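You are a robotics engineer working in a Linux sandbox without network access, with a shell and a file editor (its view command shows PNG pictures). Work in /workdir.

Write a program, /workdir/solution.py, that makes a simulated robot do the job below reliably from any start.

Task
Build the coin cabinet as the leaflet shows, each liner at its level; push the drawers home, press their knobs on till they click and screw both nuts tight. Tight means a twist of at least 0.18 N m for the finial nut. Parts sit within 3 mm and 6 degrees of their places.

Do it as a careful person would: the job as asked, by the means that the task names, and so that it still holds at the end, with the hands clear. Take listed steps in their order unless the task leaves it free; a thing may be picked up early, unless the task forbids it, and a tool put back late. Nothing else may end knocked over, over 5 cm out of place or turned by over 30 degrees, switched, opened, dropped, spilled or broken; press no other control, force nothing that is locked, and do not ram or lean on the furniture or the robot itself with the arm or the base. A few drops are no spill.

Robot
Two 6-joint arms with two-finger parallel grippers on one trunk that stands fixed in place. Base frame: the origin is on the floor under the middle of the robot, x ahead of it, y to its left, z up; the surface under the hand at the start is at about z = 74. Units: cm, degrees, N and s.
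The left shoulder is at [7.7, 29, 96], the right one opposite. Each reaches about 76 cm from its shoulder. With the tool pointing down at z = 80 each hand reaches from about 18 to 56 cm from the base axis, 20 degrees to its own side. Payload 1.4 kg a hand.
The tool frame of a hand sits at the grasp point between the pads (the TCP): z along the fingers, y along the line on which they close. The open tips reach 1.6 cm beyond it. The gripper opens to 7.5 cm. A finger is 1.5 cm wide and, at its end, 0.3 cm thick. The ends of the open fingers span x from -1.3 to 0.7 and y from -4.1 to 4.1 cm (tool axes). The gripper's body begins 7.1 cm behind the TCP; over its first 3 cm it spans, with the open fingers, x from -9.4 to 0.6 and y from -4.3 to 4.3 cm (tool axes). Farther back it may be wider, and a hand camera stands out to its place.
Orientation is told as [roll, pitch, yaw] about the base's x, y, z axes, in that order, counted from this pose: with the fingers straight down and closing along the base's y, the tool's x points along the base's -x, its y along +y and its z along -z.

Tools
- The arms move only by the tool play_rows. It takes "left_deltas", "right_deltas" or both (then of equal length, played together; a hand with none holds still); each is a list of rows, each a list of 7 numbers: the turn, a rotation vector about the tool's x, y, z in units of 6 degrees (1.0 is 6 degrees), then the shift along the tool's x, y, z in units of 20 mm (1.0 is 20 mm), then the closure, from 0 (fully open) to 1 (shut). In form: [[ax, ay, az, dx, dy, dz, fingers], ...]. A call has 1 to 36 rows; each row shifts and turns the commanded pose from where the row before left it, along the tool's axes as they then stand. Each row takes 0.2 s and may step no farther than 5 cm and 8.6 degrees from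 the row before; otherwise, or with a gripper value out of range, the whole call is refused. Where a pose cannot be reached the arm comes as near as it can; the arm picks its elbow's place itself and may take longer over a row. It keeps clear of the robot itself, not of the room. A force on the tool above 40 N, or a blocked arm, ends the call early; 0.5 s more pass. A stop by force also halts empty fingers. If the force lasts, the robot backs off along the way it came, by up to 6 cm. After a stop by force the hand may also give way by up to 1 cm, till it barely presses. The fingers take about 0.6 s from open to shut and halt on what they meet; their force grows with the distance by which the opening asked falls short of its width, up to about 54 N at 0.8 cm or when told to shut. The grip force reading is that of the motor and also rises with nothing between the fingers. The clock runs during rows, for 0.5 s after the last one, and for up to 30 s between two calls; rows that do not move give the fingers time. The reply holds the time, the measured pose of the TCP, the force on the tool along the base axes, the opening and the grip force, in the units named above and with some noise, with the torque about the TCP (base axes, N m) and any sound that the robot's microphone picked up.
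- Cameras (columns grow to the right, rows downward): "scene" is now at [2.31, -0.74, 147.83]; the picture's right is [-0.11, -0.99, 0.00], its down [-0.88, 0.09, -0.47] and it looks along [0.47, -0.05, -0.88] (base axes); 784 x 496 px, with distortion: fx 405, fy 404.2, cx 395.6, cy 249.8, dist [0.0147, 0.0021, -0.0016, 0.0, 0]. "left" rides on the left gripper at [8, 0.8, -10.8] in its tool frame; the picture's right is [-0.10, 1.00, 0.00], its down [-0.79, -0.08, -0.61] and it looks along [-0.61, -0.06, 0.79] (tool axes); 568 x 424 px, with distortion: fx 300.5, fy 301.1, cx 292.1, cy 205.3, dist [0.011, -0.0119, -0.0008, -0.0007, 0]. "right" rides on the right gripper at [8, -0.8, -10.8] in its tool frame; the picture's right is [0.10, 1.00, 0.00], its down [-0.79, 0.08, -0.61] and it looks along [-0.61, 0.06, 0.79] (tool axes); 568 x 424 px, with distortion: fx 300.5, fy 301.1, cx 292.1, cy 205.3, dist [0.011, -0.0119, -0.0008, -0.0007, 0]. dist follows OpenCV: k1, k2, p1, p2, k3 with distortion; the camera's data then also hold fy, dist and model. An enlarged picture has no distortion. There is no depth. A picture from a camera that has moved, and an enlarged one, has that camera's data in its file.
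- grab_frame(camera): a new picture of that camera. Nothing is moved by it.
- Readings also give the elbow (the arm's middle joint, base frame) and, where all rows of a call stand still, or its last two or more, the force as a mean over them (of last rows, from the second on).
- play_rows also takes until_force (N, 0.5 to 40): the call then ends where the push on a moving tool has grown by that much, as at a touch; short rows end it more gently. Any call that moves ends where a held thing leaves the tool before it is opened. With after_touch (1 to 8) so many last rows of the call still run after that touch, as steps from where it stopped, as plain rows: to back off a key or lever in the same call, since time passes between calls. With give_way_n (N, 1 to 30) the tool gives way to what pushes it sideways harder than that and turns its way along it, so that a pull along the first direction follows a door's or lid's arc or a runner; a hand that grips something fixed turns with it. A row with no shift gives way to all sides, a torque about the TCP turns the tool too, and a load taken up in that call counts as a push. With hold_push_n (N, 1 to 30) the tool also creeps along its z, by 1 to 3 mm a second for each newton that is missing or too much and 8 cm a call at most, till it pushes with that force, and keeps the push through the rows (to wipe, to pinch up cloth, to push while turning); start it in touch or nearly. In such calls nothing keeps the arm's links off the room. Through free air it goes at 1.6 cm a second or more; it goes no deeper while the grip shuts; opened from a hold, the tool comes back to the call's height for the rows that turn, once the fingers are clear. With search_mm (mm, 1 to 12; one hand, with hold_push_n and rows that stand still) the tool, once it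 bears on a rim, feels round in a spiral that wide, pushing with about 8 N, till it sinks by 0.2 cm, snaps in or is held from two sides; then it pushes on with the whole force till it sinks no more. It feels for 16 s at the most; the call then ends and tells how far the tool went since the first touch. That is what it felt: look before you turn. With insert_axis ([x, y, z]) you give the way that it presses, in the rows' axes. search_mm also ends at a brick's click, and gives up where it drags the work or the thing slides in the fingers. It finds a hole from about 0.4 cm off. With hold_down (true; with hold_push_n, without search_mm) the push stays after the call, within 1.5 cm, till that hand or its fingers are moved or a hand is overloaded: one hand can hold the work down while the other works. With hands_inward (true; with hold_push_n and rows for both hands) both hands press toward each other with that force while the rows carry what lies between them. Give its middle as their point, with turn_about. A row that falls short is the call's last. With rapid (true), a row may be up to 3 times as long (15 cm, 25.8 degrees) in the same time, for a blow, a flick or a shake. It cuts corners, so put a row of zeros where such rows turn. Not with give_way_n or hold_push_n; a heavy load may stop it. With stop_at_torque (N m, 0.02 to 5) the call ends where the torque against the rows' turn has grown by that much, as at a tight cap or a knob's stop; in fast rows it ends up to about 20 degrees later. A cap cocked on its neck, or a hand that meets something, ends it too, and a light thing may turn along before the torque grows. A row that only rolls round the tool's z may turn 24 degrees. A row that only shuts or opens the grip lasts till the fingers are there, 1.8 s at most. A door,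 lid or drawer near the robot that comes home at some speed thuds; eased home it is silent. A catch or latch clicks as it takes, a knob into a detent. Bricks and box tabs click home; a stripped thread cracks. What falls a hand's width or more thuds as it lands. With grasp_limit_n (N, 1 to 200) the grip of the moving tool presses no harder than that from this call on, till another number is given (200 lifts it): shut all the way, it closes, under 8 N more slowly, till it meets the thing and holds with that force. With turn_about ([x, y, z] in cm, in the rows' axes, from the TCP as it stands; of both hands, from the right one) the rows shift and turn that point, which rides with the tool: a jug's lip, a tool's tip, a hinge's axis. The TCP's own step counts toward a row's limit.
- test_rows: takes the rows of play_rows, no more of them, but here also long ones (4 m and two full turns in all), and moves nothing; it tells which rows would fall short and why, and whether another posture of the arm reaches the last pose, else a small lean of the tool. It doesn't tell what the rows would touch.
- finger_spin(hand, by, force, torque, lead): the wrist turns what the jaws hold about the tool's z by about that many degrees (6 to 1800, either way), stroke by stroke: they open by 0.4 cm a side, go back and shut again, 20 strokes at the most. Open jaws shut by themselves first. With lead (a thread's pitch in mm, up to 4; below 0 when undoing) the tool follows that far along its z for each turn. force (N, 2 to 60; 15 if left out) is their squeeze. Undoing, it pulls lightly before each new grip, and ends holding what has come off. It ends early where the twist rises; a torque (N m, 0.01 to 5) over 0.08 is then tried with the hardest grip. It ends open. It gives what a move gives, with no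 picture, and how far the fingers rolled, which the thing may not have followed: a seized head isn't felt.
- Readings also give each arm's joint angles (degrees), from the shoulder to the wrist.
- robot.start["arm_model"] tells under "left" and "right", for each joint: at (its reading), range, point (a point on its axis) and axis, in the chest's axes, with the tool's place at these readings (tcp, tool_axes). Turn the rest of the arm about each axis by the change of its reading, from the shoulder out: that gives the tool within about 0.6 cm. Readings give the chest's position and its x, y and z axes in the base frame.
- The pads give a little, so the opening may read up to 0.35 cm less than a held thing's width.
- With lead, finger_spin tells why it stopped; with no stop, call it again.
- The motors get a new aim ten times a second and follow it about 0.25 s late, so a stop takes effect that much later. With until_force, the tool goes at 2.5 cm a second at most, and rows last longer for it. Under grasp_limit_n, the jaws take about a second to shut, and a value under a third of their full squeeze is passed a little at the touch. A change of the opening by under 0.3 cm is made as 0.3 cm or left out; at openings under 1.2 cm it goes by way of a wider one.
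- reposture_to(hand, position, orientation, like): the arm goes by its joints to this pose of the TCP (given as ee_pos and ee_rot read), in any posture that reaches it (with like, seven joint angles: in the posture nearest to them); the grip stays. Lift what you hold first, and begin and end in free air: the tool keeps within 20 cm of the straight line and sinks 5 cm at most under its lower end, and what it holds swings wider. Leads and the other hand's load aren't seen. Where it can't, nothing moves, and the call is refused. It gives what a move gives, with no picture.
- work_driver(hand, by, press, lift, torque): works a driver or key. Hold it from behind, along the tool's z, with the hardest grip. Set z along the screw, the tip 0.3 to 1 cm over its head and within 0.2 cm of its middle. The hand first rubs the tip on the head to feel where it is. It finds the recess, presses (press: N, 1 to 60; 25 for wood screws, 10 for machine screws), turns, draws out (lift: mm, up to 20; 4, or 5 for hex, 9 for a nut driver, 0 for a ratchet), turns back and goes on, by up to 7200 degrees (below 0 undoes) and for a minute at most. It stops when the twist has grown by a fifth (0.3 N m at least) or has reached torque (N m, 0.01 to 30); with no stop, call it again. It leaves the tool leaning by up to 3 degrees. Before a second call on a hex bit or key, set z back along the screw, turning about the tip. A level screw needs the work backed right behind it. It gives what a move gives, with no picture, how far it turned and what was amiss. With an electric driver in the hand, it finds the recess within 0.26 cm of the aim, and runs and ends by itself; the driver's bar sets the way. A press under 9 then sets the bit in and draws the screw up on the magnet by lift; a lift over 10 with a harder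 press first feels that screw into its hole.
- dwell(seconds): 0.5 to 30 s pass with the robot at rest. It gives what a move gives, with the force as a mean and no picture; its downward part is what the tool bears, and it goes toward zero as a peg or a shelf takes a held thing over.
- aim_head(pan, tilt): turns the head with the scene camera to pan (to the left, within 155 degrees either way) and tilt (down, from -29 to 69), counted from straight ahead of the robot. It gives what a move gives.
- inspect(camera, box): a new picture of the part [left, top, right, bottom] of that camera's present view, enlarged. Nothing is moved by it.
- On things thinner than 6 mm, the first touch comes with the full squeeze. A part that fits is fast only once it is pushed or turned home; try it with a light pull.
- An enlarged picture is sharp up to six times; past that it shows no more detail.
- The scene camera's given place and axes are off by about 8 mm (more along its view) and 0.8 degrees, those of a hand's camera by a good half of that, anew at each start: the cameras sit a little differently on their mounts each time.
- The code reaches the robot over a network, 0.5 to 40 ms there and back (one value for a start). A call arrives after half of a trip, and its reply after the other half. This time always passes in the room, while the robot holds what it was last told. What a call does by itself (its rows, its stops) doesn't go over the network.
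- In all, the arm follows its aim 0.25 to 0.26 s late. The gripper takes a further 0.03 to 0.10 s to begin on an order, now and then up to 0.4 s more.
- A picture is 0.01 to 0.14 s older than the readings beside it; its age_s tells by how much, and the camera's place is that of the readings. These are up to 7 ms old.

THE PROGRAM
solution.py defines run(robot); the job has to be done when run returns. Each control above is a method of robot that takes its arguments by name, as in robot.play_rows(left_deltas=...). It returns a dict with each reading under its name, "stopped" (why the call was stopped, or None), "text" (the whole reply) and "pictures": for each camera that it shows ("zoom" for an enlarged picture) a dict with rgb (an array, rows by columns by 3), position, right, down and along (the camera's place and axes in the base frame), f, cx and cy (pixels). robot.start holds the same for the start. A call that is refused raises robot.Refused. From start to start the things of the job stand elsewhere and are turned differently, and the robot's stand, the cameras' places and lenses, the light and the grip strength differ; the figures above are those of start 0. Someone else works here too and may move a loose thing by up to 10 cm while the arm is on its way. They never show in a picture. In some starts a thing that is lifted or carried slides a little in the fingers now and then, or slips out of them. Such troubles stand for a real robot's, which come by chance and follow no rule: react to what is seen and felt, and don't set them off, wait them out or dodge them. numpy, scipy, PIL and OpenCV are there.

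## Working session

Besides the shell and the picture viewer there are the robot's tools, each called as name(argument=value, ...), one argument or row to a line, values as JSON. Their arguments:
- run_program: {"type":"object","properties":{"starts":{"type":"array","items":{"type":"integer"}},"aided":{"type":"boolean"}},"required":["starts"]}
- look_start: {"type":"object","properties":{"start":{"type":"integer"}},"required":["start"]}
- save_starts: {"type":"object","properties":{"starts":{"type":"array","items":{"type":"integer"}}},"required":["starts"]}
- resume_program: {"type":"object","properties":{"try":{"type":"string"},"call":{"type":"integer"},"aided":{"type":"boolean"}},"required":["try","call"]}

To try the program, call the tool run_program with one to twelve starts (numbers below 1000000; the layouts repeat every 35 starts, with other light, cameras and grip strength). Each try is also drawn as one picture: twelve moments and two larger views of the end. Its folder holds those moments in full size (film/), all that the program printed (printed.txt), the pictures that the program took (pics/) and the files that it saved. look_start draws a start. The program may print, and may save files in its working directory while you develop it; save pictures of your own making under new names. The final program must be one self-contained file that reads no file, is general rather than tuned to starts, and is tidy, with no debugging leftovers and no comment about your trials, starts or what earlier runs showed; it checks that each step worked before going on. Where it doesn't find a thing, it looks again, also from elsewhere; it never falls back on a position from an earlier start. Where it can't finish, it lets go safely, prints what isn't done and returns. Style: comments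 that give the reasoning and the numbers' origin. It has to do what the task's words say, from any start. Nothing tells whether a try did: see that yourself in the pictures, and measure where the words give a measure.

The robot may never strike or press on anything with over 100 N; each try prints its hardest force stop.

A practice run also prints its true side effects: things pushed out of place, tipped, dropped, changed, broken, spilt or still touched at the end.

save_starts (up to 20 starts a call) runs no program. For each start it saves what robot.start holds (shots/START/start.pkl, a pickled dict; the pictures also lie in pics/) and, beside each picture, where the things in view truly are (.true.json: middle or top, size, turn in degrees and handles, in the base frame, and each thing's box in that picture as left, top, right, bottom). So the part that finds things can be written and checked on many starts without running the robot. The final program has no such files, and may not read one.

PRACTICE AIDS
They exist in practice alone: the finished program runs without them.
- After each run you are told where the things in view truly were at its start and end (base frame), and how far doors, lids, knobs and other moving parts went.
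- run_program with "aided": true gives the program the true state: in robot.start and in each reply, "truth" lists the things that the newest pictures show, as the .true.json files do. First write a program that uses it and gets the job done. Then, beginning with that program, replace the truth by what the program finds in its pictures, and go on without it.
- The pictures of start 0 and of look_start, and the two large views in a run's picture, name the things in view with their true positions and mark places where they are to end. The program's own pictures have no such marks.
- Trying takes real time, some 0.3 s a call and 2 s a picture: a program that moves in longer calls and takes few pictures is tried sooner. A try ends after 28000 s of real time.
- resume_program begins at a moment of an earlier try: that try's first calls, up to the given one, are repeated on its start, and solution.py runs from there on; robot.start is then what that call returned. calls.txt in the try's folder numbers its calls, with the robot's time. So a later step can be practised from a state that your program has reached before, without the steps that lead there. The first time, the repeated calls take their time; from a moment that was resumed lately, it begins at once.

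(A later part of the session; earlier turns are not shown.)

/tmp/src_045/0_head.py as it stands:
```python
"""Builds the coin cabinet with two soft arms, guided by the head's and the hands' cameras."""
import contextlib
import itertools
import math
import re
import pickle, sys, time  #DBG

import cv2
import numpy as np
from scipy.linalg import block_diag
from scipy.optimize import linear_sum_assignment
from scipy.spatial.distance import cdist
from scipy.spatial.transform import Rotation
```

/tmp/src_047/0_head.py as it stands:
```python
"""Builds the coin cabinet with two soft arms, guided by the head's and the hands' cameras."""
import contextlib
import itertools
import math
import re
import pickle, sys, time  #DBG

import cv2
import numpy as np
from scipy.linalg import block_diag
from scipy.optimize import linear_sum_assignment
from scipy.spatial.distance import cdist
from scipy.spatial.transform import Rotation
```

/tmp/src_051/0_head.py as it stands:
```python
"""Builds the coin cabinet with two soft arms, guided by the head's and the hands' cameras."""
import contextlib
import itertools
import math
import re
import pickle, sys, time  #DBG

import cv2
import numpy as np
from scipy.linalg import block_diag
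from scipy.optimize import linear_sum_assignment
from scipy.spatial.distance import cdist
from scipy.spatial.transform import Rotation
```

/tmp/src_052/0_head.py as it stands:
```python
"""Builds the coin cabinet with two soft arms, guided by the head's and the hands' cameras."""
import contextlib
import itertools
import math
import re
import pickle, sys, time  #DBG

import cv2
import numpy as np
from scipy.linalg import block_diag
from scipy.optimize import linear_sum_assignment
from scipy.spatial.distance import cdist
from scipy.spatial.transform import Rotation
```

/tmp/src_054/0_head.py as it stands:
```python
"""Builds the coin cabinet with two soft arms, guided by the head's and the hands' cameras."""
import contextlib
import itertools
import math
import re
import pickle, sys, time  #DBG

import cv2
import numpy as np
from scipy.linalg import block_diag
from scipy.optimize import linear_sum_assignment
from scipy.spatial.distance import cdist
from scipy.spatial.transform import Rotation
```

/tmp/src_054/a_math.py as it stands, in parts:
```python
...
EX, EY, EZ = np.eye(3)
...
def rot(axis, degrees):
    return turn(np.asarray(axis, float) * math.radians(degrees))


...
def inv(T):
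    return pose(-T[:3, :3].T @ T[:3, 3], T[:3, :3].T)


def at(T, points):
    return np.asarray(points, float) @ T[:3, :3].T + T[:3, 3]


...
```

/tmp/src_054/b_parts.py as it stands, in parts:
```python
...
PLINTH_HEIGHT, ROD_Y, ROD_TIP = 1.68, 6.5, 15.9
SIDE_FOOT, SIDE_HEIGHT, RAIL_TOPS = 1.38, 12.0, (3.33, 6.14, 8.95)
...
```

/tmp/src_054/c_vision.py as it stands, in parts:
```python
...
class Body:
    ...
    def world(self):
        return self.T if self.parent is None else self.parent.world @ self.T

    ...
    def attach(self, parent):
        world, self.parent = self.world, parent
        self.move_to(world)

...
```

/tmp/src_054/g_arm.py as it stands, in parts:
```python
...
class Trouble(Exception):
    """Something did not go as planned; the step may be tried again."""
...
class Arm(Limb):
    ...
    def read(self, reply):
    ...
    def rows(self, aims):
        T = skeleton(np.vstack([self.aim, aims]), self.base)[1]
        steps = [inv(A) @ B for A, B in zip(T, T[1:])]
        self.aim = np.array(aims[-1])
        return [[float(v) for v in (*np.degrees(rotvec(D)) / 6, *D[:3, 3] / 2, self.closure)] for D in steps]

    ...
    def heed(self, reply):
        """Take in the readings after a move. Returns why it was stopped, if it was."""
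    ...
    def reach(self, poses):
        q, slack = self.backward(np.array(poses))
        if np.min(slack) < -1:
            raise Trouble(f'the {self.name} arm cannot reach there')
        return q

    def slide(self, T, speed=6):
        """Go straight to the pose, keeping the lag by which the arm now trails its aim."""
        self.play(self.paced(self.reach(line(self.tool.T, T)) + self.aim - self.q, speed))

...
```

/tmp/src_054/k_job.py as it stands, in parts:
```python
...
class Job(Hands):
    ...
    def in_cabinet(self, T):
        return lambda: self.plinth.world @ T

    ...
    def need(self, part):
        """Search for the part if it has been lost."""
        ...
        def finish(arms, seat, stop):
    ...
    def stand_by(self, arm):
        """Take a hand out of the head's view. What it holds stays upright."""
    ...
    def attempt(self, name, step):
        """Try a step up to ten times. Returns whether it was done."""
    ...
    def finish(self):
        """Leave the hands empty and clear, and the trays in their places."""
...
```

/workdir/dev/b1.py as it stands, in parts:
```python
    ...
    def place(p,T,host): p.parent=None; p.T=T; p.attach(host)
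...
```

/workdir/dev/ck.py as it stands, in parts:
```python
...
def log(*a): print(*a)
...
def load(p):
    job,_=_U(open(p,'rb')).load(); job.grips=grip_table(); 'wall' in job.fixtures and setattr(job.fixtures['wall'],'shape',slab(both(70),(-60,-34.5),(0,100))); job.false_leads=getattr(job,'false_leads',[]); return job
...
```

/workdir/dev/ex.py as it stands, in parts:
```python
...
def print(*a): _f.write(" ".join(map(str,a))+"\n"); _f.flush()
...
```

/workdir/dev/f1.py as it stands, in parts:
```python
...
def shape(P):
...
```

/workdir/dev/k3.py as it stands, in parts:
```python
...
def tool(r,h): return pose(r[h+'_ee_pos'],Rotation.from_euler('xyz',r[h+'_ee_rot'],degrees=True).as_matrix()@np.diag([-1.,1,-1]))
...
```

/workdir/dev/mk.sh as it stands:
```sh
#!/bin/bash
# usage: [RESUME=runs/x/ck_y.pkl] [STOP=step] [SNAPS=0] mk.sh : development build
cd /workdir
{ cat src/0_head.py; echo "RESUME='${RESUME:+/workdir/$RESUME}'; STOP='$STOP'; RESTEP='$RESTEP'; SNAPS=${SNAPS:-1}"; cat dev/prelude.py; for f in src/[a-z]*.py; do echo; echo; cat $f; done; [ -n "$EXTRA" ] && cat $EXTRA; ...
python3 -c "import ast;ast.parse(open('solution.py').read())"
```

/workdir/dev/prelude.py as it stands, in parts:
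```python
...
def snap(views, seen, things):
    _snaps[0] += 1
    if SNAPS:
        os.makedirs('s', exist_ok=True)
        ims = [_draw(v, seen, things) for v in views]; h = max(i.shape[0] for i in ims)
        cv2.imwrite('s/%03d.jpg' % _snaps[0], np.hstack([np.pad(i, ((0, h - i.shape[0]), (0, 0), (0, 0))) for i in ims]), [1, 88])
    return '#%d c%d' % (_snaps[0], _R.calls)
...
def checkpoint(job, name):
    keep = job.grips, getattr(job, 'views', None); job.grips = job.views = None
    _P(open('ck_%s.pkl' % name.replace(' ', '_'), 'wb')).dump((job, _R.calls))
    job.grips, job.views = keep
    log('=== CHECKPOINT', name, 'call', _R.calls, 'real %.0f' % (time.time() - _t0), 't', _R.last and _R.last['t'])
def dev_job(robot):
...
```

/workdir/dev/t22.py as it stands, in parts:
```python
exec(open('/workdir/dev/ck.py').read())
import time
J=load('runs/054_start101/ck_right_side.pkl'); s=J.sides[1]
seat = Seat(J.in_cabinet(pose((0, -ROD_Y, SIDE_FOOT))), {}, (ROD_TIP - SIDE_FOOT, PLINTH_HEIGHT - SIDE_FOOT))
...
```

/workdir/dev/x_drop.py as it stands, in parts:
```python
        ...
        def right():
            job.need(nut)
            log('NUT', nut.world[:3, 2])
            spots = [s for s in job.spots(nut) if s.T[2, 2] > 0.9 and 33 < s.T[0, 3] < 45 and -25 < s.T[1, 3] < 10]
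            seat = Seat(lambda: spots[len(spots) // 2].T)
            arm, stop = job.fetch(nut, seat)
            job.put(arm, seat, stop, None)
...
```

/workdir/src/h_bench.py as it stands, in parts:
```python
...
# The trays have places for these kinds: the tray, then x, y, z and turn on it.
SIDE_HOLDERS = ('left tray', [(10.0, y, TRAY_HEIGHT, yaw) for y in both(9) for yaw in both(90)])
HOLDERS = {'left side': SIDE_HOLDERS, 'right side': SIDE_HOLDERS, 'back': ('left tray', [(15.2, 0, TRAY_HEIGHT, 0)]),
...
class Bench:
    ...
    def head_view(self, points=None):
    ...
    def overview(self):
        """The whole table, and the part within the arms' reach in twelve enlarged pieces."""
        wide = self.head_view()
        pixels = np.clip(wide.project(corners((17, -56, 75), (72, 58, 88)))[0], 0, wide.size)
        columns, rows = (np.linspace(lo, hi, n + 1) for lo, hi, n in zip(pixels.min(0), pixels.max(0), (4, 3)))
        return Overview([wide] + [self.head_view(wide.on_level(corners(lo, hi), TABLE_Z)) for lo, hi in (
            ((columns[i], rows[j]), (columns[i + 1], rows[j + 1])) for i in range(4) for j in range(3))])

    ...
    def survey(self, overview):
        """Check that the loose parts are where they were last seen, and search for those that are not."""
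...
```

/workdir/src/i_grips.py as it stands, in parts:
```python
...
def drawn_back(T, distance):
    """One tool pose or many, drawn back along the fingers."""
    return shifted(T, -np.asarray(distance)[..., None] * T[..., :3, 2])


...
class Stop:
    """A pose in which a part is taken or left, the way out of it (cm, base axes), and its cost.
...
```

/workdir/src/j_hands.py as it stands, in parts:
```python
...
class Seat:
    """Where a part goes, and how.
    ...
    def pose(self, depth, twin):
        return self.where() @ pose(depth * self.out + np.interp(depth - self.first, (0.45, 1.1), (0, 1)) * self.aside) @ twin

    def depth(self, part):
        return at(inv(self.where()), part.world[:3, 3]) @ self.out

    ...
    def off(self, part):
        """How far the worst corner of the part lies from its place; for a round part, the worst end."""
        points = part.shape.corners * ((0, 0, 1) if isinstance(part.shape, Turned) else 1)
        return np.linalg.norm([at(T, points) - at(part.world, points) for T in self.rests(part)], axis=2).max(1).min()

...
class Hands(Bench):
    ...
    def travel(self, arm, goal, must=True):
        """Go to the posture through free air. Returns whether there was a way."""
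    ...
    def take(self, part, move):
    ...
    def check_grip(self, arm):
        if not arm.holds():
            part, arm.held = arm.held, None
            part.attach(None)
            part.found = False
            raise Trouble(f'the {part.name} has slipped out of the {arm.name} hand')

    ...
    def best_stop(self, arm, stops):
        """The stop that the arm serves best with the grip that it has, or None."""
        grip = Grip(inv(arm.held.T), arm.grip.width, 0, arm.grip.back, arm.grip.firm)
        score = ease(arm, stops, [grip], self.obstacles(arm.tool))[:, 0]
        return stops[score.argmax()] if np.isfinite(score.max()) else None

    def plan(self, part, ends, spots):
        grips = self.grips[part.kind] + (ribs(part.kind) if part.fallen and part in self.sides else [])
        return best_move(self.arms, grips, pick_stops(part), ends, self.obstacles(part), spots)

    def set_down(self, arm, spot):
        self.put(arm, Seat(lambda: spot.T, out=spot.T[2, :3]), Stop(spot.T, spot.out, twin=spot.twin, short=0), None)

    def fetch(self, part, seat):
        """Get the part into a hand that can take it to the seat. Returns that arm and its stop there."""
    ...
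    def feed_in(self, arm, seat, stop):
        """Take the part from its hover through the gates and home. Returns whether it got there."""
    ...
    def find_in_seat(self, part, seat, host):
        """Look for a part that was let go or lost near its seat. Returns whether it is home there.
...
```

```bash
cd /workdir; grep -v "   spot " runs/055_start101/dbg.txt | cut -c1-220 | head -90
```

```text
=== CHECKPOINT right side call 223 real 101 t None
TAKE right side left score -0.2 tcp [ 1.82  0.   11.25] z [ 0.5   0.   -0.87] x [-0.87  0.   -0.5 ] to (array([39.43,  3.29, 75.4 ]), -2)
travel right 1 legs to [ 25.43 -32.48 112.48] [-10. -30.  95.  80.   0.   0.] lag [-0.4   0.18  0.04 -0.03  0.1   0.  ]
travel left 2 legs to [45.52 28.46 89.89] [ -11.   30.   86.   68.   30. -100.] lag [-0.15  0.94 -0.39  0.43  0.31 -1.44]
 look #1 c228 True [0.91] left [ 0.   -0.26  0.08 -0.46  0.01 -0.29] 
      right side [-0.03  0.08 -0.03 -0.22  0.37 -0.18] 0.86/475 0.96/947 | 98 78 88 90 95 60
 at grip, miss [ 0.01  0.01 -0.12  0.15  0.19 -0.35] opening 3.12
 closed 1.35
PUT right side left [39.4   3.34 75.4 ] 0
      REPLY play_rows stopped in row 5 (left hand): the held thing left the tool; the commanded pose is now the measured one {'stopped in row 5 (left hand)': 'the held thing left the tool; the commanded pose is now the m
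TROUBLE right side the left arm stopped in row 5 (left hand): the held thing left the tool; the commanded pose is now the measured one 
travel left 1 legs to [ 24.95  34.05 112.22] [ 10. -30.  95.  80.   0.   0.] lag [ 0.33  0.11 -0.19  0.38 -0.49  0.27]
TAKE right side left score -0.4 tcp [-3.68  0.   11.25] z [ 0.5   0.   -0.87] x [-0.87  0.   -0.5 ] to (array([39.53,  3.38, 75.38]), -2)
travel left 1 legs to [44.41 24.35 89.32] [ -17.   31.   85.   70.   30. -103.] lag [-0.05  0.09 -0.13 -0.07  0.42 -0.3 ]
 look #2 c260 True [0.88] left [ 0.03 -0.06 -0.05 -0.21  0.15 -0.02] 
      right side [-0.33 -0.19  0.38 -0.13 -0.12 -0.25] 0.99/421 0.96/992 | 95 95 85 88 86 88 80
 at grip, miss [-0.03  0.06 -0.05  0.3   0.08  0.19] opening 3.12
 closed 1.35
PUT right side left [39.42  3.42 75.38] 0
travel left 3 legs to [ 35.56   3.68 102.45] [-48.  16.  77.  64.  21. -41.] lag [ 0.08  0.17 -0.29 -0.43  0.21  0.45]
 watch right from [ 12.43 -18.15  11.35] sine 0.99 [np.float64(0.0), np.float64(0.34)]
travel right 1 legs to [43.2  -6.08 93.1 ] [ 10.  46.  93.  67.  80. 104.] lag [-0.24  0.33 -0.07  0.02  0.61  0.18]
 look #3 c271 True [0.83, 0.62, 0.8] left [-0.1   0.02  0.13 -0.04  0.18  0.03] right [ 0.03  0.39  0.18  0.31 -0.3   0.2 ] 
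      plinth [ 0.01 -0.13  0.    0.   -0.02  0.38] 0.87/39 0.83/231 0.99/179 
      right side [-0.24 -0.05 -0.06  0.25 -0.5   0.49] 0.98/217 0.90/186 0.00/0 | 75 91 90 85 75 58
  line up: miss 0.72 [-0.29  0.16  0.61  0.06  0.06 -0.7 ]
 look #4 c277 True [0.85, 0.85, 0.85] left [-0.07 -0.06 -0.01  0.02  0.15 -0.24] right [-0.03  0.05  0.   -0.11 -0.01  0.02] 
      plinth [-0.02 -0.02  0.    0.   -0.01  0.06] 0.91/51 0.81/224 0.99/152 
      right side [-0.02 -0.02 -0.    0.11 -0.15  0.24] 0.98/211 0.87/194 0.00/0 | 75 95 93 94 76 60
  line up: miss 0.17 [-0.06 -0.05 -0.11  0.01  0.06 -0.62]
   step 0.25 -> 15.35 astray 0.07 [-0.01  0.07 -0.    0.11  0.04  0.04] lag [ 0.1  0.1 -0.  -0.6  0.5 -0.2] F [ 1.8 -0.8  0.4]
   step 0.25 -> 15.08 astray 0.10 [-0.08  0.06 -0.    0.2   0.14 -0.  ] lag [ 0.1 -0.   0.1 -0.9  0.5 -0.2] F [-1.2  2.7 -1.3]
   step 0.25 -> 14.85 astray 0.02 [-0.01 -0.01 -0.    0.11  0.03 -0.05] lag [ 0.1 -0.1  0.3 -1.   0.5 -0.2] F [ 1.9 -1.9  0.7]
   step 0.17 -> 14.62 astray 0.04 [-0.03  0.02 -0.    0.11  0.13 -0.04] lag [ 0.1 -0.2  0.3 -1.   0.5 -0.2] F [ 1.1 -1.   1. ]
   step 0.17 -> 14.29 astray 0.08 [-0.03 -0.07 -0.   -0.05  0.02  0.06] lag [ 0.2 -0.1 -0.3 -0.5  0.5 -0. ] F [ 3.3 -3.1  1.7]
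   step 0.17 -> 14.20 astray 0.03 [ 0.02  0.   -0.    0.03  0.01  0.21] lag [ 0.1 -0.2  0.1 -0.8  0.4  0.1] F [-0.2  0.1 -2.1]
   step 0.17 -> 14.10 astray 0.06 [ 0.04 -0.03 -0.   -0.05  0.01  0.16] lag [ 0.1 -0.2  0.3 -1.   0.5  0.1] F [ 0.7 -2.4  0.4]
   step 0.17 -> 13.84 astray 0.05 [ 0.05 -0.01 -0.   -0.05  0.01  0.17] lag [ 0.1 -0.2  0.1 -0.8  0.5  0.1] F [ 3.3 -3.5  0.4]
   step 0.80 -> 13.07 astray 0.06 [ 0.01 -0.04 -0.   -0.05 -0.11  0.17] lag [ 0.2 -0.2  0.  -0.8  0.4  0.2] F [ 1.9 -4.3  0.5]
   step 0.80 -> 12.25 astray 0.09 [ 0.08  0.01 -0.   -0.05 -0.02  0.29] lag [ 0.1 -0.3  0.2 -0.8  0.4  0.2] F [ 3.1 -4.1  1. ]
   step 0.80 -> 11.52 astray 0.12 [ 0.09  0.04 -0.   -0.13 -0.14  0.34] lag [ 0.  -0.1  0.1 -0.8  0.4  0.3] F [ 1.3 -1.9  0.3]
   step 0.80 -> 10.64 astray 0.10 [ 0.07 -0.07 -0.   -0.13 -0.24  0.05] lag [ 0.2 -0.  -0.2 -0.4  0.4  0.2] F [ 3.2 -3.5  1.5]
   step 0.80 -> 9.93 astray 0.10 [ 0.06 -0.07 -0.   -0.13 -0.25  0.05] lag [ 0.2  0.  -0.1 -0.5  0.3  0.2] F [ 1.5 -2.1  0. ]
   step 0.80 -> 9.24 astray 0.22 [ 0.2  -0.06 -0.   -0.22 -0.26  0.21] lag [ 0.1 -0.1  0.2 -0.7  0.4  0.2] F [-0.5  0.   1.9]
TROUBLE right side 'NoneType' object has no attribute 'attach' Traceback (most recent call last):
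  File "solution.py", line 3358, in attempt
    step()
    ~~~~^^
  File "solution.py", line 3280, in <lambda>
    ('right side', lambda: self.fit_side(self.sides[1], -ROD_Y), True),
                           ~~~~~~~~~~~~~^^^^^^^^^^^^^^^^^^^^^^^
  File "solution.py", line 3002, in fit_side
    self.fit_part(side, seat, self.plinth)
    ~~~~~~~~~~~~~^^^^^^^^^^^^^^^^^^^^^^^^^
  File "solution.py", line 2997, in fit_part
    self.put(arm, seat, stop, host, finish or self.looks_home)
    ~~~~~~~~^^^^^^^^^^^^^^^^^^^^^^^^^^^^^^^^^^^^^^^^^^^^^^^^^^
  File "solution.py", line 2769, in put
    self.check_grip(arm)
    ~~~~~~~~~~~~~~~^^^^^
  File "solution.py", line 2487, in check_grip
    part.attach(None)
    ^^^^^^^^^^^
AttributeError: 'NoneType' object has no attribute 'attach'

      REPLY play_rows stopped in row 1 (left hand): the held thing left the tool; the commanded pose is now the measured one {'stopped in row 1 (left hand)': 'the held thing left the tool; the commanded pose is now the m
TROUBLE right side the left arm stopped in row 1 (left hand): the held thing left the tool; the commanded pose is now the measured one 
travel left 1 legs to [ 25.01  34.08 112.33] [ 10. -30.  95.  80.   0.   0.] lag [ 0.13 -0.08 -0.01  0.39 -0.41  0.43]
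travel right 1 legs to [ 25.37 -32.13 112.06] [-10. -30.  95.  80.   0.   0.] lag [-0.61  0.58 -0.26  0.29  0.01 -0.01]
TAKE right side right score -0.2 tcp [-4.12  0.   11.14] z [ 0.71  0.   -0.71] x [-0.71  0.   -0.71] to (array([39.51,  3.3 , 75.38]), -1)
travel right 1 legs to [32.87  3.63 88.12] [ 62.  22. 105.  29. -39.  54.] lag [-0.46 -0.   -0.12 -0.02  0.05  0.72]
 look #5 c319 True [0.62, 0.49, 0.62] right [-0.19  0.08  0.15 -0.82 -0.34  0.78] 
      right side [ 0.09 -0.12  0.05  0.89  0.16  1.05] 0.60/108 0.80/32 | 89 65 82 60 74 77
 look #6 c322 True [0.5, 0.7, 0.54] right [-0.09  0.01 -0.06 -0.24 -0.01  0.14] 
      right side [-0.32 -0.12  0.01 -0.33 -0.01 -0.34] 0.58/106 0.52/14 | 93 70 83 69 79 94
 at grip, miss [ 0.01  0.08 -0.01  0.04  0.15  0.19] opening 3.12
 closed 1.82
TROUBLE right side the fingers missed the right side 
travel right 1 legs to [ 25.41 -32.48 112.23] [-10. -30.  95.  80.   0.   0.] lag [-0.69  0.04  0.01  0.35  0.65 -0.07]
TAKE right side right score -0.3 tcp [-3.68  0.   11.25] z [ 0.5   0.   -0.87] x [-0.87  0.   -0.5 ] to (array([39.62,  3.02, 75.38]), -1)
travel right 1 legs to [34.34  3.24 88.75] [ 54.  26.  93.  42. -23.  50.] lag [-0.3   0.33 -0.15 -0.14 -0.41  0.14]
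 look #7 c352 True [0.72, 0.69, 0.74] right [-0.09 -0.16  0.15 -0.65 -0.15  0.31] 
      right side [-0.53  0.1   0.02 -0.08 -0.07  2.53] 0.62/143 0.00/0 | 94 81 85 59 94 76
 at grip, miss [-0.01  0.   -0.09  0.05 -0.02  0.17] opening 3.12
 closed 1.83
TROUBLE right side the fingers missed the right side 
travel right 1 legs to [ 25.23 -32.5  112.11] [-10. -30.  95.  80.   0.   0.] lag [-0.03  0.11 -0.2   0.19 -0.07 -0.19]
TAKE right side left score -0.4 tcp [ 0.97  0.   10.92] z [ 0.87  0.   -0.5 ] x [-0.5   0.   -0.87] to (array([39.72,  2.91, 75.38]), -1)
travel left 2 legs to [35.75  2.97 88.25] [-60.  13. 129.  -4.  47. -39.] lag [-0.01  0.21  0.1  -0.62  0.26  0.56]
 look #8 c384 True [0.78, 0.54, 0.79] left [ 0.07 -0.24  0.04 -0.36  0.02 -0.14] 
```

View /workdir/runs/055_start101/film.png

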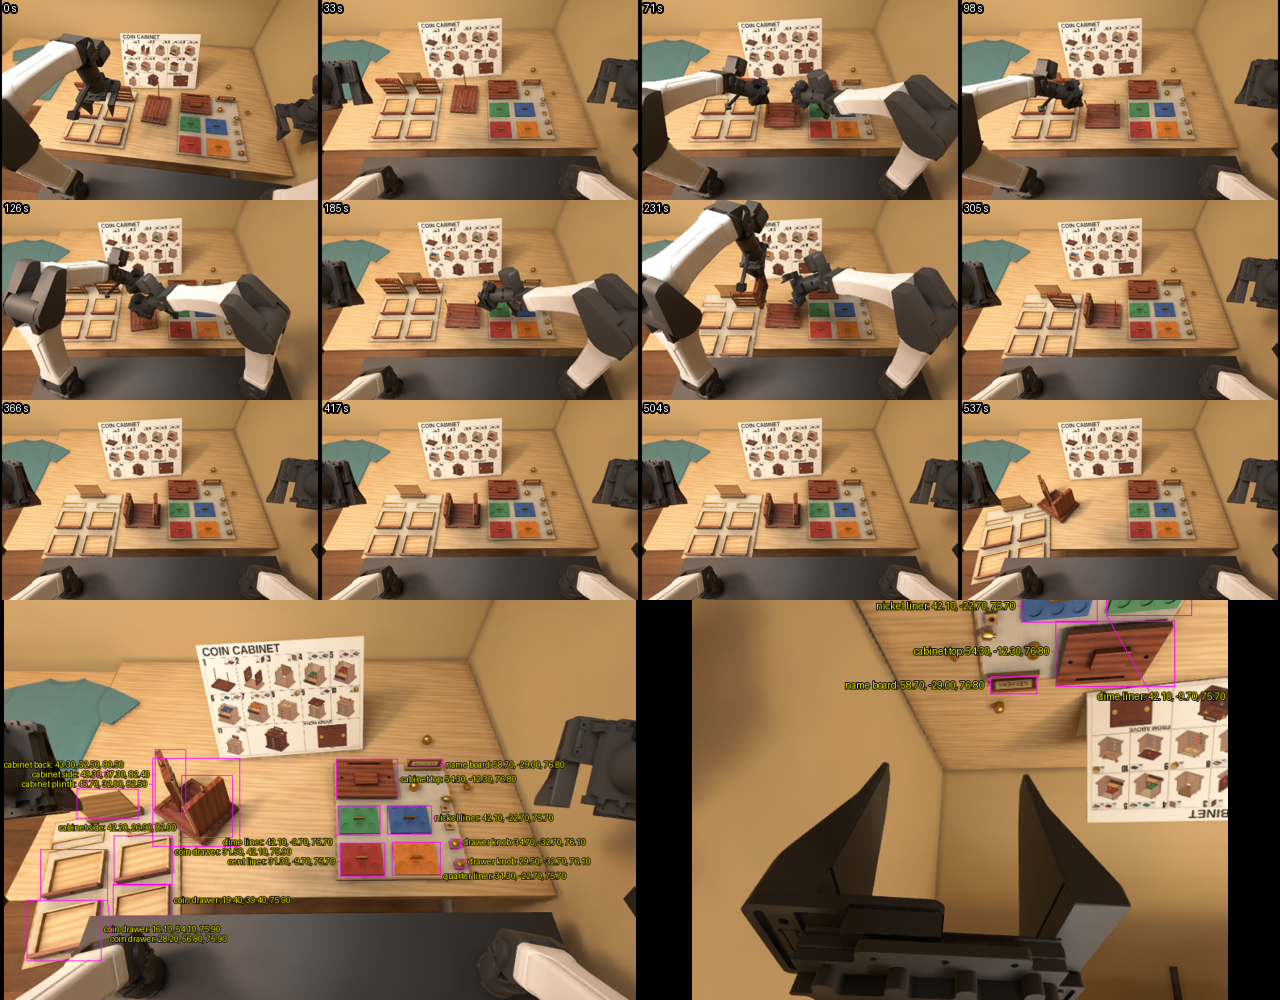

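```bash
cd /workdir; sed -n '/^ *29[0-9]\b/p;/^ *30[0-3]\b/p' runs/055_start101/calls.txt | cut -c1-200; grep -n "spot right side" runs/055_start101/dbg.txt | awk '$(NF-2)>0.75' | head -12; grep -v "   spot " runs/055_start101/dbg.txt | cut -c1-200 | tail -22; grep -c "held thing left" runs/05[0-4]_start*/printed.txt | grep -v ":0"
```

```text
290 349.7 s play_rows
291 350.8 s play_rows
292 351.9 s play_rows
293 353.0 s play_rows
294 354.1 s play_rows
295 354.5 s play_rows
296 355.2 s play_rows
297 355.9 s play_rows
298 356.8 s play_rows
299 359.9 s play_rows
300 360.7 s play_rows
301 365.6 s play_rows
302 365.6 s grab_frame
303 365.6 s inspect
35:   spot right side [44.9  30.   74.83] 86 0.87 908 False
37:   spot right side [40.24 16.63 74.  ] 178 0.86 297 True
40:   spot right side [40.56 16.82 74.  ] 178 0.85 91 True
122:   spot right side [40.3  16.51 74.  ] 178 0.86 290 True
124:   spot right side [40.33  3.36 74.01] -2 0.83 306 False
127:   spot right side [40.22 16.51 74.  ] 178 0.81 286 True
227:   spot right side [40.57  2.87 74.21] -2 0.78 349 False
252:   spot right side [40.6   2.86 74.23] -2 0.76 336 False
travel right 2 legs to [ 25.14 -32.55 112.08] [-10. -30.  95.  80.   0.   0.] lag [ 0.12  0.14 -0.24  0.2  -0.15 -0.07]
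TAKE right side left score -1.7 tcp [-4.12  0.   11.14] z [ 0.71  0.   -0.71] x [-0.71  0.   -0.71] to (array([39.81,  2.84, 75.38]), -1)
travel left 1 legs to [33.43  2.99 88.46] [-58.  11. 121.  17.  36. -45.] lag [-0.23 -0.    0.33 -0.22  0.57 -0.56]
 look #11 c467 True [0.79, 0.58, 0.78] left [ 0.07 -0.26  0.05 -0.41 -0.15 -0.28] 
      right side [-0.02  0.03  0.09  0.05 -0.13  0.33] 0.79/216 0.79/26 | 91 86 83 100 90 85
 at grip, miss [-0.02  0.04 -0.03  0.23  0.14  0.22] opening 3.12
 closed 1.81
TROUBLE right side the fingers missed the right side 
travel left 1 legs to [ 24.88  33.91 112.48] [ 10. -30.  95.  80.   0.   0.] lag [ 0.56 -0.28  0.54 -0.16 -0.59  0.7 ]
TAKE right side left score -2.0 tcp [-1.07  0.   11.14] z [ 0.26  0.   -0.97] x [-0.97  0.   -0.26] to (array([39.8 ,  2.85, 75.38]), -1)
travel left 2 legs to [37.95  2.78 89.15] [-42.  32.  83.  52.  10. -39.] lag [ 0.25  0.59 -0.84  0.23  0.67 -0.08]
 look #12 c496 True [0.85, 0.61, 0.85] left [ 0.01 -0.27  0.13 -0.49 -0.13 -0.37] 
      right side [-0.87  0.05 -0.01 -0.34 -0.29 -0.32] 0.80/279 0.00/0 | 94 81 91 97 92 96
 at grip, miss [-0.01  0.09  0.03 -0.01  0.23  0.2 ] opening 3.12
 closed 1.82
TROUBLE right side the fingers missed the right side 
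=== CHECKPOINT end call 503 real 268 t 521.2
tray off [-7.87 -0.36 -0.    0.02 -0.01 -1.2 ]
GRIP left -1.3601518558414067 [-1.34 -0.08  0.92] z [ 0.71  0.   -0.71] x [ 0. -1.  0.]
      REPLY play_rows stopped in row 23 (left hand): the held thing left the tool; the commanded pose is now the measured one {'stopped in row 23 (left hand)': 'the held thing left the tool; the comma
tray off [ 0.2  -0.26  0.    0.    0.   -0.13]
travel left 1 legs to [ 24.89  34.13 112.28] [ 10. -30.  95.  80.   0.   0.] lag [-1.58 -0.99  0.63 -0.56  1.59 -1.31]
runs/051_start45/printed.txt:2
runs/051_start48/printed.txt:2
runs/051_start49/printed.txt:1
runs/051_start53/printed.txt:2
runs/052_start60/printed.txt:1
runs/052_start62/printed.txt:1
runs/054_start100/printed.txt:1
runs/054_start101/printed.txt:1
runs/054_start105/printed.txt:1
runs/054_start93/printed.txt:2
```

```bash
cd /workdir; dev/pa <<'E'
@@ j_
<<<<
    def takes(self, part):
        """Whether the part was seen in its place. If so, its height and tilt are the seat's from now on."""
        if self.off(part) > (0.6 if self.gates else 1.5):
====
    def near(self, part):
        """Whether the part lies within 2 cm of its way in."""
        return np.linalg.norm((part.world - self.pose(np.clip(self.depth(part), 0, self.first), np.eye(4)))[:3, 3]) < 2

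    def takes(self, part, within=0.6):
        """Whether the part was seen in its place. If so, its height and tilt are the seat's from now on."""
        if self.off(part) > (within if self.gates else 1.5):
>>>>
<<<<
                if seat.takes(part):
                    return True
====
                # A side that has fallen down its rod may stand on the rim of its recess, 0.3 cm too high.
                if seat.takes(part, 0.3 if part in self.sides else 0.6):
                    return True
>>>>
<<<<
            with contextlib.suppress(Trouble):
                if self.feed_in(arm, seat, stop) and (finish is None or finish(arms, seat, stop)):
                    break
            self.check_grip(arm)
====
            try:
                if self.feed_in(arm, seat, stop) and (finish is None or finish(arms, seat, stop)):
                    break
            except Trouble:
                if not arm.held:
                    raise
            self.check_grip(arm)
>>>>
@@ k_
<<<<
        # After a mishap the part may well be in its seat.
        if (part.parent is host or not part.found) and self.find_in_seat(part, seat, host):
====
        # After a mishap the part may well be in its seat, also if the head has taken it to be loose there.
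        near = part.parent is None and part.way_out is None and seat.near(part)
        if (part.parent is host or not part.found or near) and self.find_in_seat(part, seat, host):
>>>>
<<<<
        for action, things in ((self.unload, self.arms), (self.abandon, self.arms), (self.put_back, self.homes), (self.stand_by, self.arms)):
====
        for action, things in ((self.unload, self.arms), (self.abandon, self.arms), (self.stand_by, self.arms),
                               (self.put_back, self.homes), (self.stand_by, self.arms)):
>>>>
E
cat > dev/x_side.py <<'E'


def run(robot):
    job, _ = dev_job(robot)
    side = job.sides[1]
    seat = Seat(job.in_cabinet(pose((0, -ROD_Y, SIDE_FOOT))), {}, (ROD_TIP - SIDE_FOOT, PLINTH_HEIGHT - SIDE_FOOT))

    def lay(places):
        """Test only: tip the side over at one of the places."""
        for x, y, z, yaw, tilt in places:
            T = job.trays['left tray'].T @ pose((x, y, z), rot(EZ, yaw) @ rot(EX, tilt))
            ends = [Stop(T, 3 * EZ, 0, np.eye(4))]
            m = job.plan(side, ends, list)
            if m and m.score > -5:
                break
        else:
            raise Trouble('no test place')
        job.take(side, m)
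        job.travel(m.arm, m.arm.reach(T @ inv(side.T)))
        m.arm.closure = 0.3
        m.arm.heed(robot.play_rows(**{m.arm.name + '_deltas': m.arm.rows([m.arm.aim] * 4)}))
        m.arm.slide(drawn_back(m.arm.tool.T, 4))
        log('DROPPED', T[:3, 3], yaw, tilt)
        side.attach(None); side.found = False; m.arm.held = None

    def stand():
        job.need(side)
        log('SIDE', side.world[:3, 3], side.world[:3, 1], side.world[:3, 2], snap([job.head_view(at(side.world, side.shape.corners))], [side], job.things()))
        for _ in range(3):
            if not side.fallen:
                return
            arm, stop = job.fetch(side, seat)
            spots = [s for s in job.spots(side) if s.T[0, 3] < 50]
            job.set_down(arm, job.best_stop(arm, spots))

    for i, places in enumerate(TESTS):
        checkpoint(job, f'lay {i}')
        def once():
            if side.found and not side.fallen and not job.left.held and not job.right.held:
                lay(places)
        job.attempt(f'lay {i}', once)
        for a in job.arms:
            job.stand_by(a)
        job.survey(job.overview())
        print('stand', i, job.attempt(f'stand {i}', stand))
        if side.fallen or not side.found:
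            break
    checkpoint(job, 'end')
    job.finish()


TESTS = [[(x, y, 3.2, yaw, -60) for x in (6, 8) for y in (-7, 0) for yaw in (90, 75, 105)],
         [(x, y, 3.2, yaw, -60) for x in (10, 12) for y in (7, 0) for yaw in (100, 80, 90)],
         [(x, y, 3.2, yaw, 60) for x in (6, 8) for y in (-7, 0) for yaw in (-90, -75, -105)],
         [(x, y, 0.8, yaw, -60) for x in (18, 16) for y in (-24, -26) for yaw in (90, 75, 105)]]
E
python3 - <<'E'
exec(open('/workdir/dev/ck.py').read())
J=load('runs/054_start101/ck_right_side.pkl'); s=J.sides[1]; print(J.trays['left tray'].T[:3,3],J.plinth.T[:3,3],J.fixtures['leaflet'].T[:3,3])
src=open('dev/x_side.py').read(); exec(src[src.index('TESTS = '):])
for places in TESTS:
    for x,y,z,yaw,tilt in places:
        T=J.trays['left tray'].T@pose((x,y,z),rot(EZ,yaw)@rot(EX,tilt))
        m=J.plan(s,[Stop(T,3*EZ,0,np.eye(4))],list)
        if m and m.score>-5: print(T[:3,3],'y',T[:3,1],'z',T[:3,2],m.score); break
    else: print('none')
E
```

```text
[35.73 37.79 74.21] [39.62  9.79 74.04] [65.05  9.27 74.  ]
[41.59 30.66 77.39] y [-0.5   0.01 -0.87] z [-0.87  0.01  0.5 ] -1.7656201076868816
[45.84 44.59 77.5 ] y [-0.49 -0.07 -0.87] z [-0.86 -0.14  0.5 ] -0.19555599632630546
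[41.59 30.66 77.39] y [ 0.5  -0.01  0.87] z [-0.87  0.01  0.5 ] -1.1885465877192831
[51.29 13.5  74.92] y [-0.5   0.01 -0.87] z [-0.87  0.01  0.5 ] -0.22562225566271918
```

```bash
cd /workdir; python3 - <<'E'
s=open('dev/x_side.py').read()
s=s.replace(""",
         [(x, y, 0.8, yaw, -60) for x in (18, 16) for y in (-24, -26) for yaw in (90, 75, 105)]]""","]")
open('dev/x_side.py','w').write(s)
E
RESUME=runs/054_start101/ck_right_side.pkl EXTRA=dev/x_side.py dev/mk.sh
```

```text
(no output)
```

resume_program(
  try="054_start101",
  call=223,
)

```text
start 101: the program ran to its end; ended at 549 s after 327 calls; force stops 0; side effects: none; picture: runs/056_start101/film.png
truly, at the start (base frame, cm): cabinet plinth middle [49.1, 8.5, 82.0], turned 176.0 degrees; cabinet side middle [52.9, 45.6, 80.8], turned 180.0 degrees; cabinet side middle [52.9, 27.6, 80.8], turned 180.0 degrees; cabinet back middle [58.3, 36.6, 80.5], turned -90.0 degrees; coin drawer middle [31.9, 44.2, 75.9], turned -90.0 degrees; dime liner middle [42.1, -9.7, 75.7], turned -90.0 degrees; coin drawer middle [31.9, 29.2, 75.9], turned -90.0 degrees; cent liner middle [31.3, -9.7, 75.7], turned -90.0 degrees; coin drawer middle [44.3, 44.2, 75.9], turned -90.0 degrees; nickel liner middle [42.1, -22.7, 75.7], turned -90.0 degrees; coin drawer middle [44.3, 29.2, 75.9], turned -90.0 degrees; quarter liner middle [31.3, -22.7, 75.7], turned -90.0 degrees; cabinet top middle [54.3, -12.3, 76.8], turned -90.0 degrees; name board middle [58.7, -29.0, 76.8], turned -90.0 degrees; drawer knob middle [29.5, -32.7, 76.1], turned -90.0 degrees; drawer knob middle [34.7, -32.7, 76.1], turned -90.0 degrees
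truly, at the end (base frame, cm): cabinet plinth middle [40.4, 9.3, 82.0], turned -102.0 degrees; cabinet side middle [41.7, 15.5, 81.4], turned -101.0 degrees; cabinet side middle [37.2, 39.4, 77.6], turned 180.0 degrees; cabinet back middle [50.5, 36.3, 80.5], turned -91.0 degrees; coin drawer middle [24.3, 44.4, 75.9], turned -91.0 degrees; dime liner middle [42.1, -9.7, 75.7], turned -90.0 degrees; coin drawer middle [23.9, 29.4, 75.9], turned -91.0 degrees; cent liner middle [31.3, -9.7, 75.7], turned -90.0 degrees; coin drawer middle [36.5, 44.2, 75.9], turned -90.0 degrees; nickel liner middle [42.1, -22.7, 75.7], turned -90.0 degrees; coin drawer middle [37.7, 29.6, 75.9], turned -94.0 degrees; quarter liner middle [31.3, -22.7, 75.7], turned -90.0 degrees; cabinet top middle [54.3, -12.3, 76.8], turned -90.0 degrees; name board middle [58.7, -29.0, 76.8], turned -90.0 degrees; drawer knob middle [29.5, -32.7, 76.1], turned -90.0 degrees; drawer knob middle [34.7, -32.7, 76.1], turned -90.0 degrees
stand 0 True
stand 1: there is no place to change the grip on the right side
stand 1: there is no place to change the grip on the right side
stand 1: there is no place to change the grip on the right side
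stand 1: there is no place to change the grip on the right side
stand 1: there is no place to change the grip on the right side
stand 1: there is no place to change the grip on the right side
stand 1: there is no place to change the grip on the right side
stand 1: there is no place to change the grip on the right side
stand 1: there is no place to change the grip on the right side
stand 1: there is no place to change the grip on the right side
stand 1 False
tidying up: no hand reaches there
```

```bash
cd /workdir && ls runs | tail -8 && ls runs/056_start101 | head -30 && cat dev/x_side.py && cat dev/final.sh && wc -l src/*
```

```text
054_start75
054_start79
054_start80
054_start83
054_start91
054_start93
055_start101
056_start101
calls.txt
ck_end.pkl
ck_lay_0.pkl
ck_lay_1.pkl
dbg.txt
film
film.png
pics
printed.txt
s
solution.py


def run(robot):
    job, _ = dev_job(robot)
    side = job.sides[1]
    seat = Seat(job.in_cabinet(pose((0, -ROD_Y, SIDE_FOOT))), {}, (ROD_TIP - SIDE_FOOT, PLINTH_HEIGHT - SIDE_FOOT))

    def lay(places):
        """Test only: tip the side over at one of the places."""
        for x, y, z, yaw, tilt in places:
            T = job.trays['left tray'].T @ pose((x, y, z), rot(EZ, yaw) @ rot(EX, tilt))
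            ends = [Stop(T, 3 * EZ, 0, np.eye(4))]
            m = job.plan(side, ends, list)
            if m and m.score > -5:
                break
        else:
            raise Trouble('no test place')
        job.take(side, m)
        job.travel(m.arm, m.arm.reach(T @ inv(side.T)))
        m.arm.closure = 0.3
        m.arm.heed(robot.play_rows(**{m.arm.name + '_deltas': m.arm.rows([m.arm.aim] * 4)}))
        m.arm.slide(drawn_back(m.arm.tool.T, 4))
        log('DROPPED', T[:3, 3], yaw, tilt)
        side.attach(None); side.found = False; m.arm.held = None

    def stand():
        job.need(side)
        log('SIDE', side.world[:3, 3], side.world[:3, 1], side.world[:3, 2], snap([job.head_view(at(side.world, side.shape.corners))], [side], job.things()))
        for _ in range(3):
            if not side.fallen:
                return
            arm, stop = job.fetch(side, seat)
            spots = [s for s in job.spots(side) if s.T[0, 3] < 50]
            job.set_down(arm, job.best_stop(arm, spots))

    for i, places in enumerate(TESTS):
        checkpoint(job, f'lay {i}')
        def once():
            if side.found and not side.fallen and not job.left.held and not job.right.held:
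                lay(places)
        job.attempt(f'lay {i}', once)
        for a in job.arms:
            job.stand_by(a)
        job.survey(job.overview())
        print('stand', i, job.attempt(f'stand {i}', stand))
        if side.fallen or not side.found:
            break
    checkpoint(job, 'end')
    job.finish()


TESTS = [[(x, y, 3.2, yaw, -60) for x in (6, 8) for y in (-7, 0) for yaw in (90, 75, 105)],
         [(x, y, 3.2, yaw, -60) for x in (10, 12) for y in (7, 0) for yaw in (100, 80, 90)],
         [(x, y, 3.2, yaw, 60) for x in (6, 8) for y in (-7, 0) for yaw in (-90, -75, -105)]]
#!/bin/bash
# the build without anything of the development
cd /workdir
{ cat src/0_head.py; for f in src/[a-x]*.py dev/final_run.py; do echo; echo; cat $f; done; } | grep -v '#DBG' > solution.py
python3 -c "import ast;ast.parse(open('solution.py').read())"; grep -n "log(\|dump(\|snap(" solution.py | grep -v "np.log\|math.log"; python3 -m pyflakes solution.py 2>&1 | head; wc solution.py
    13 src/0_head.py
   104 src/a_math.py
   223 src/b_parts.py
   299 src/c_vision.py
    66 src/d_kin.py
   197 src/e_find.py
   203 src/f_plan.py
   233 src/g_arm.py
   476 src/h_bench.py
   292 src/i_grips.py
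   647 src/j_hands.py
   532 src/k_job.py
    21 src/y_run.py
  3306 total
```

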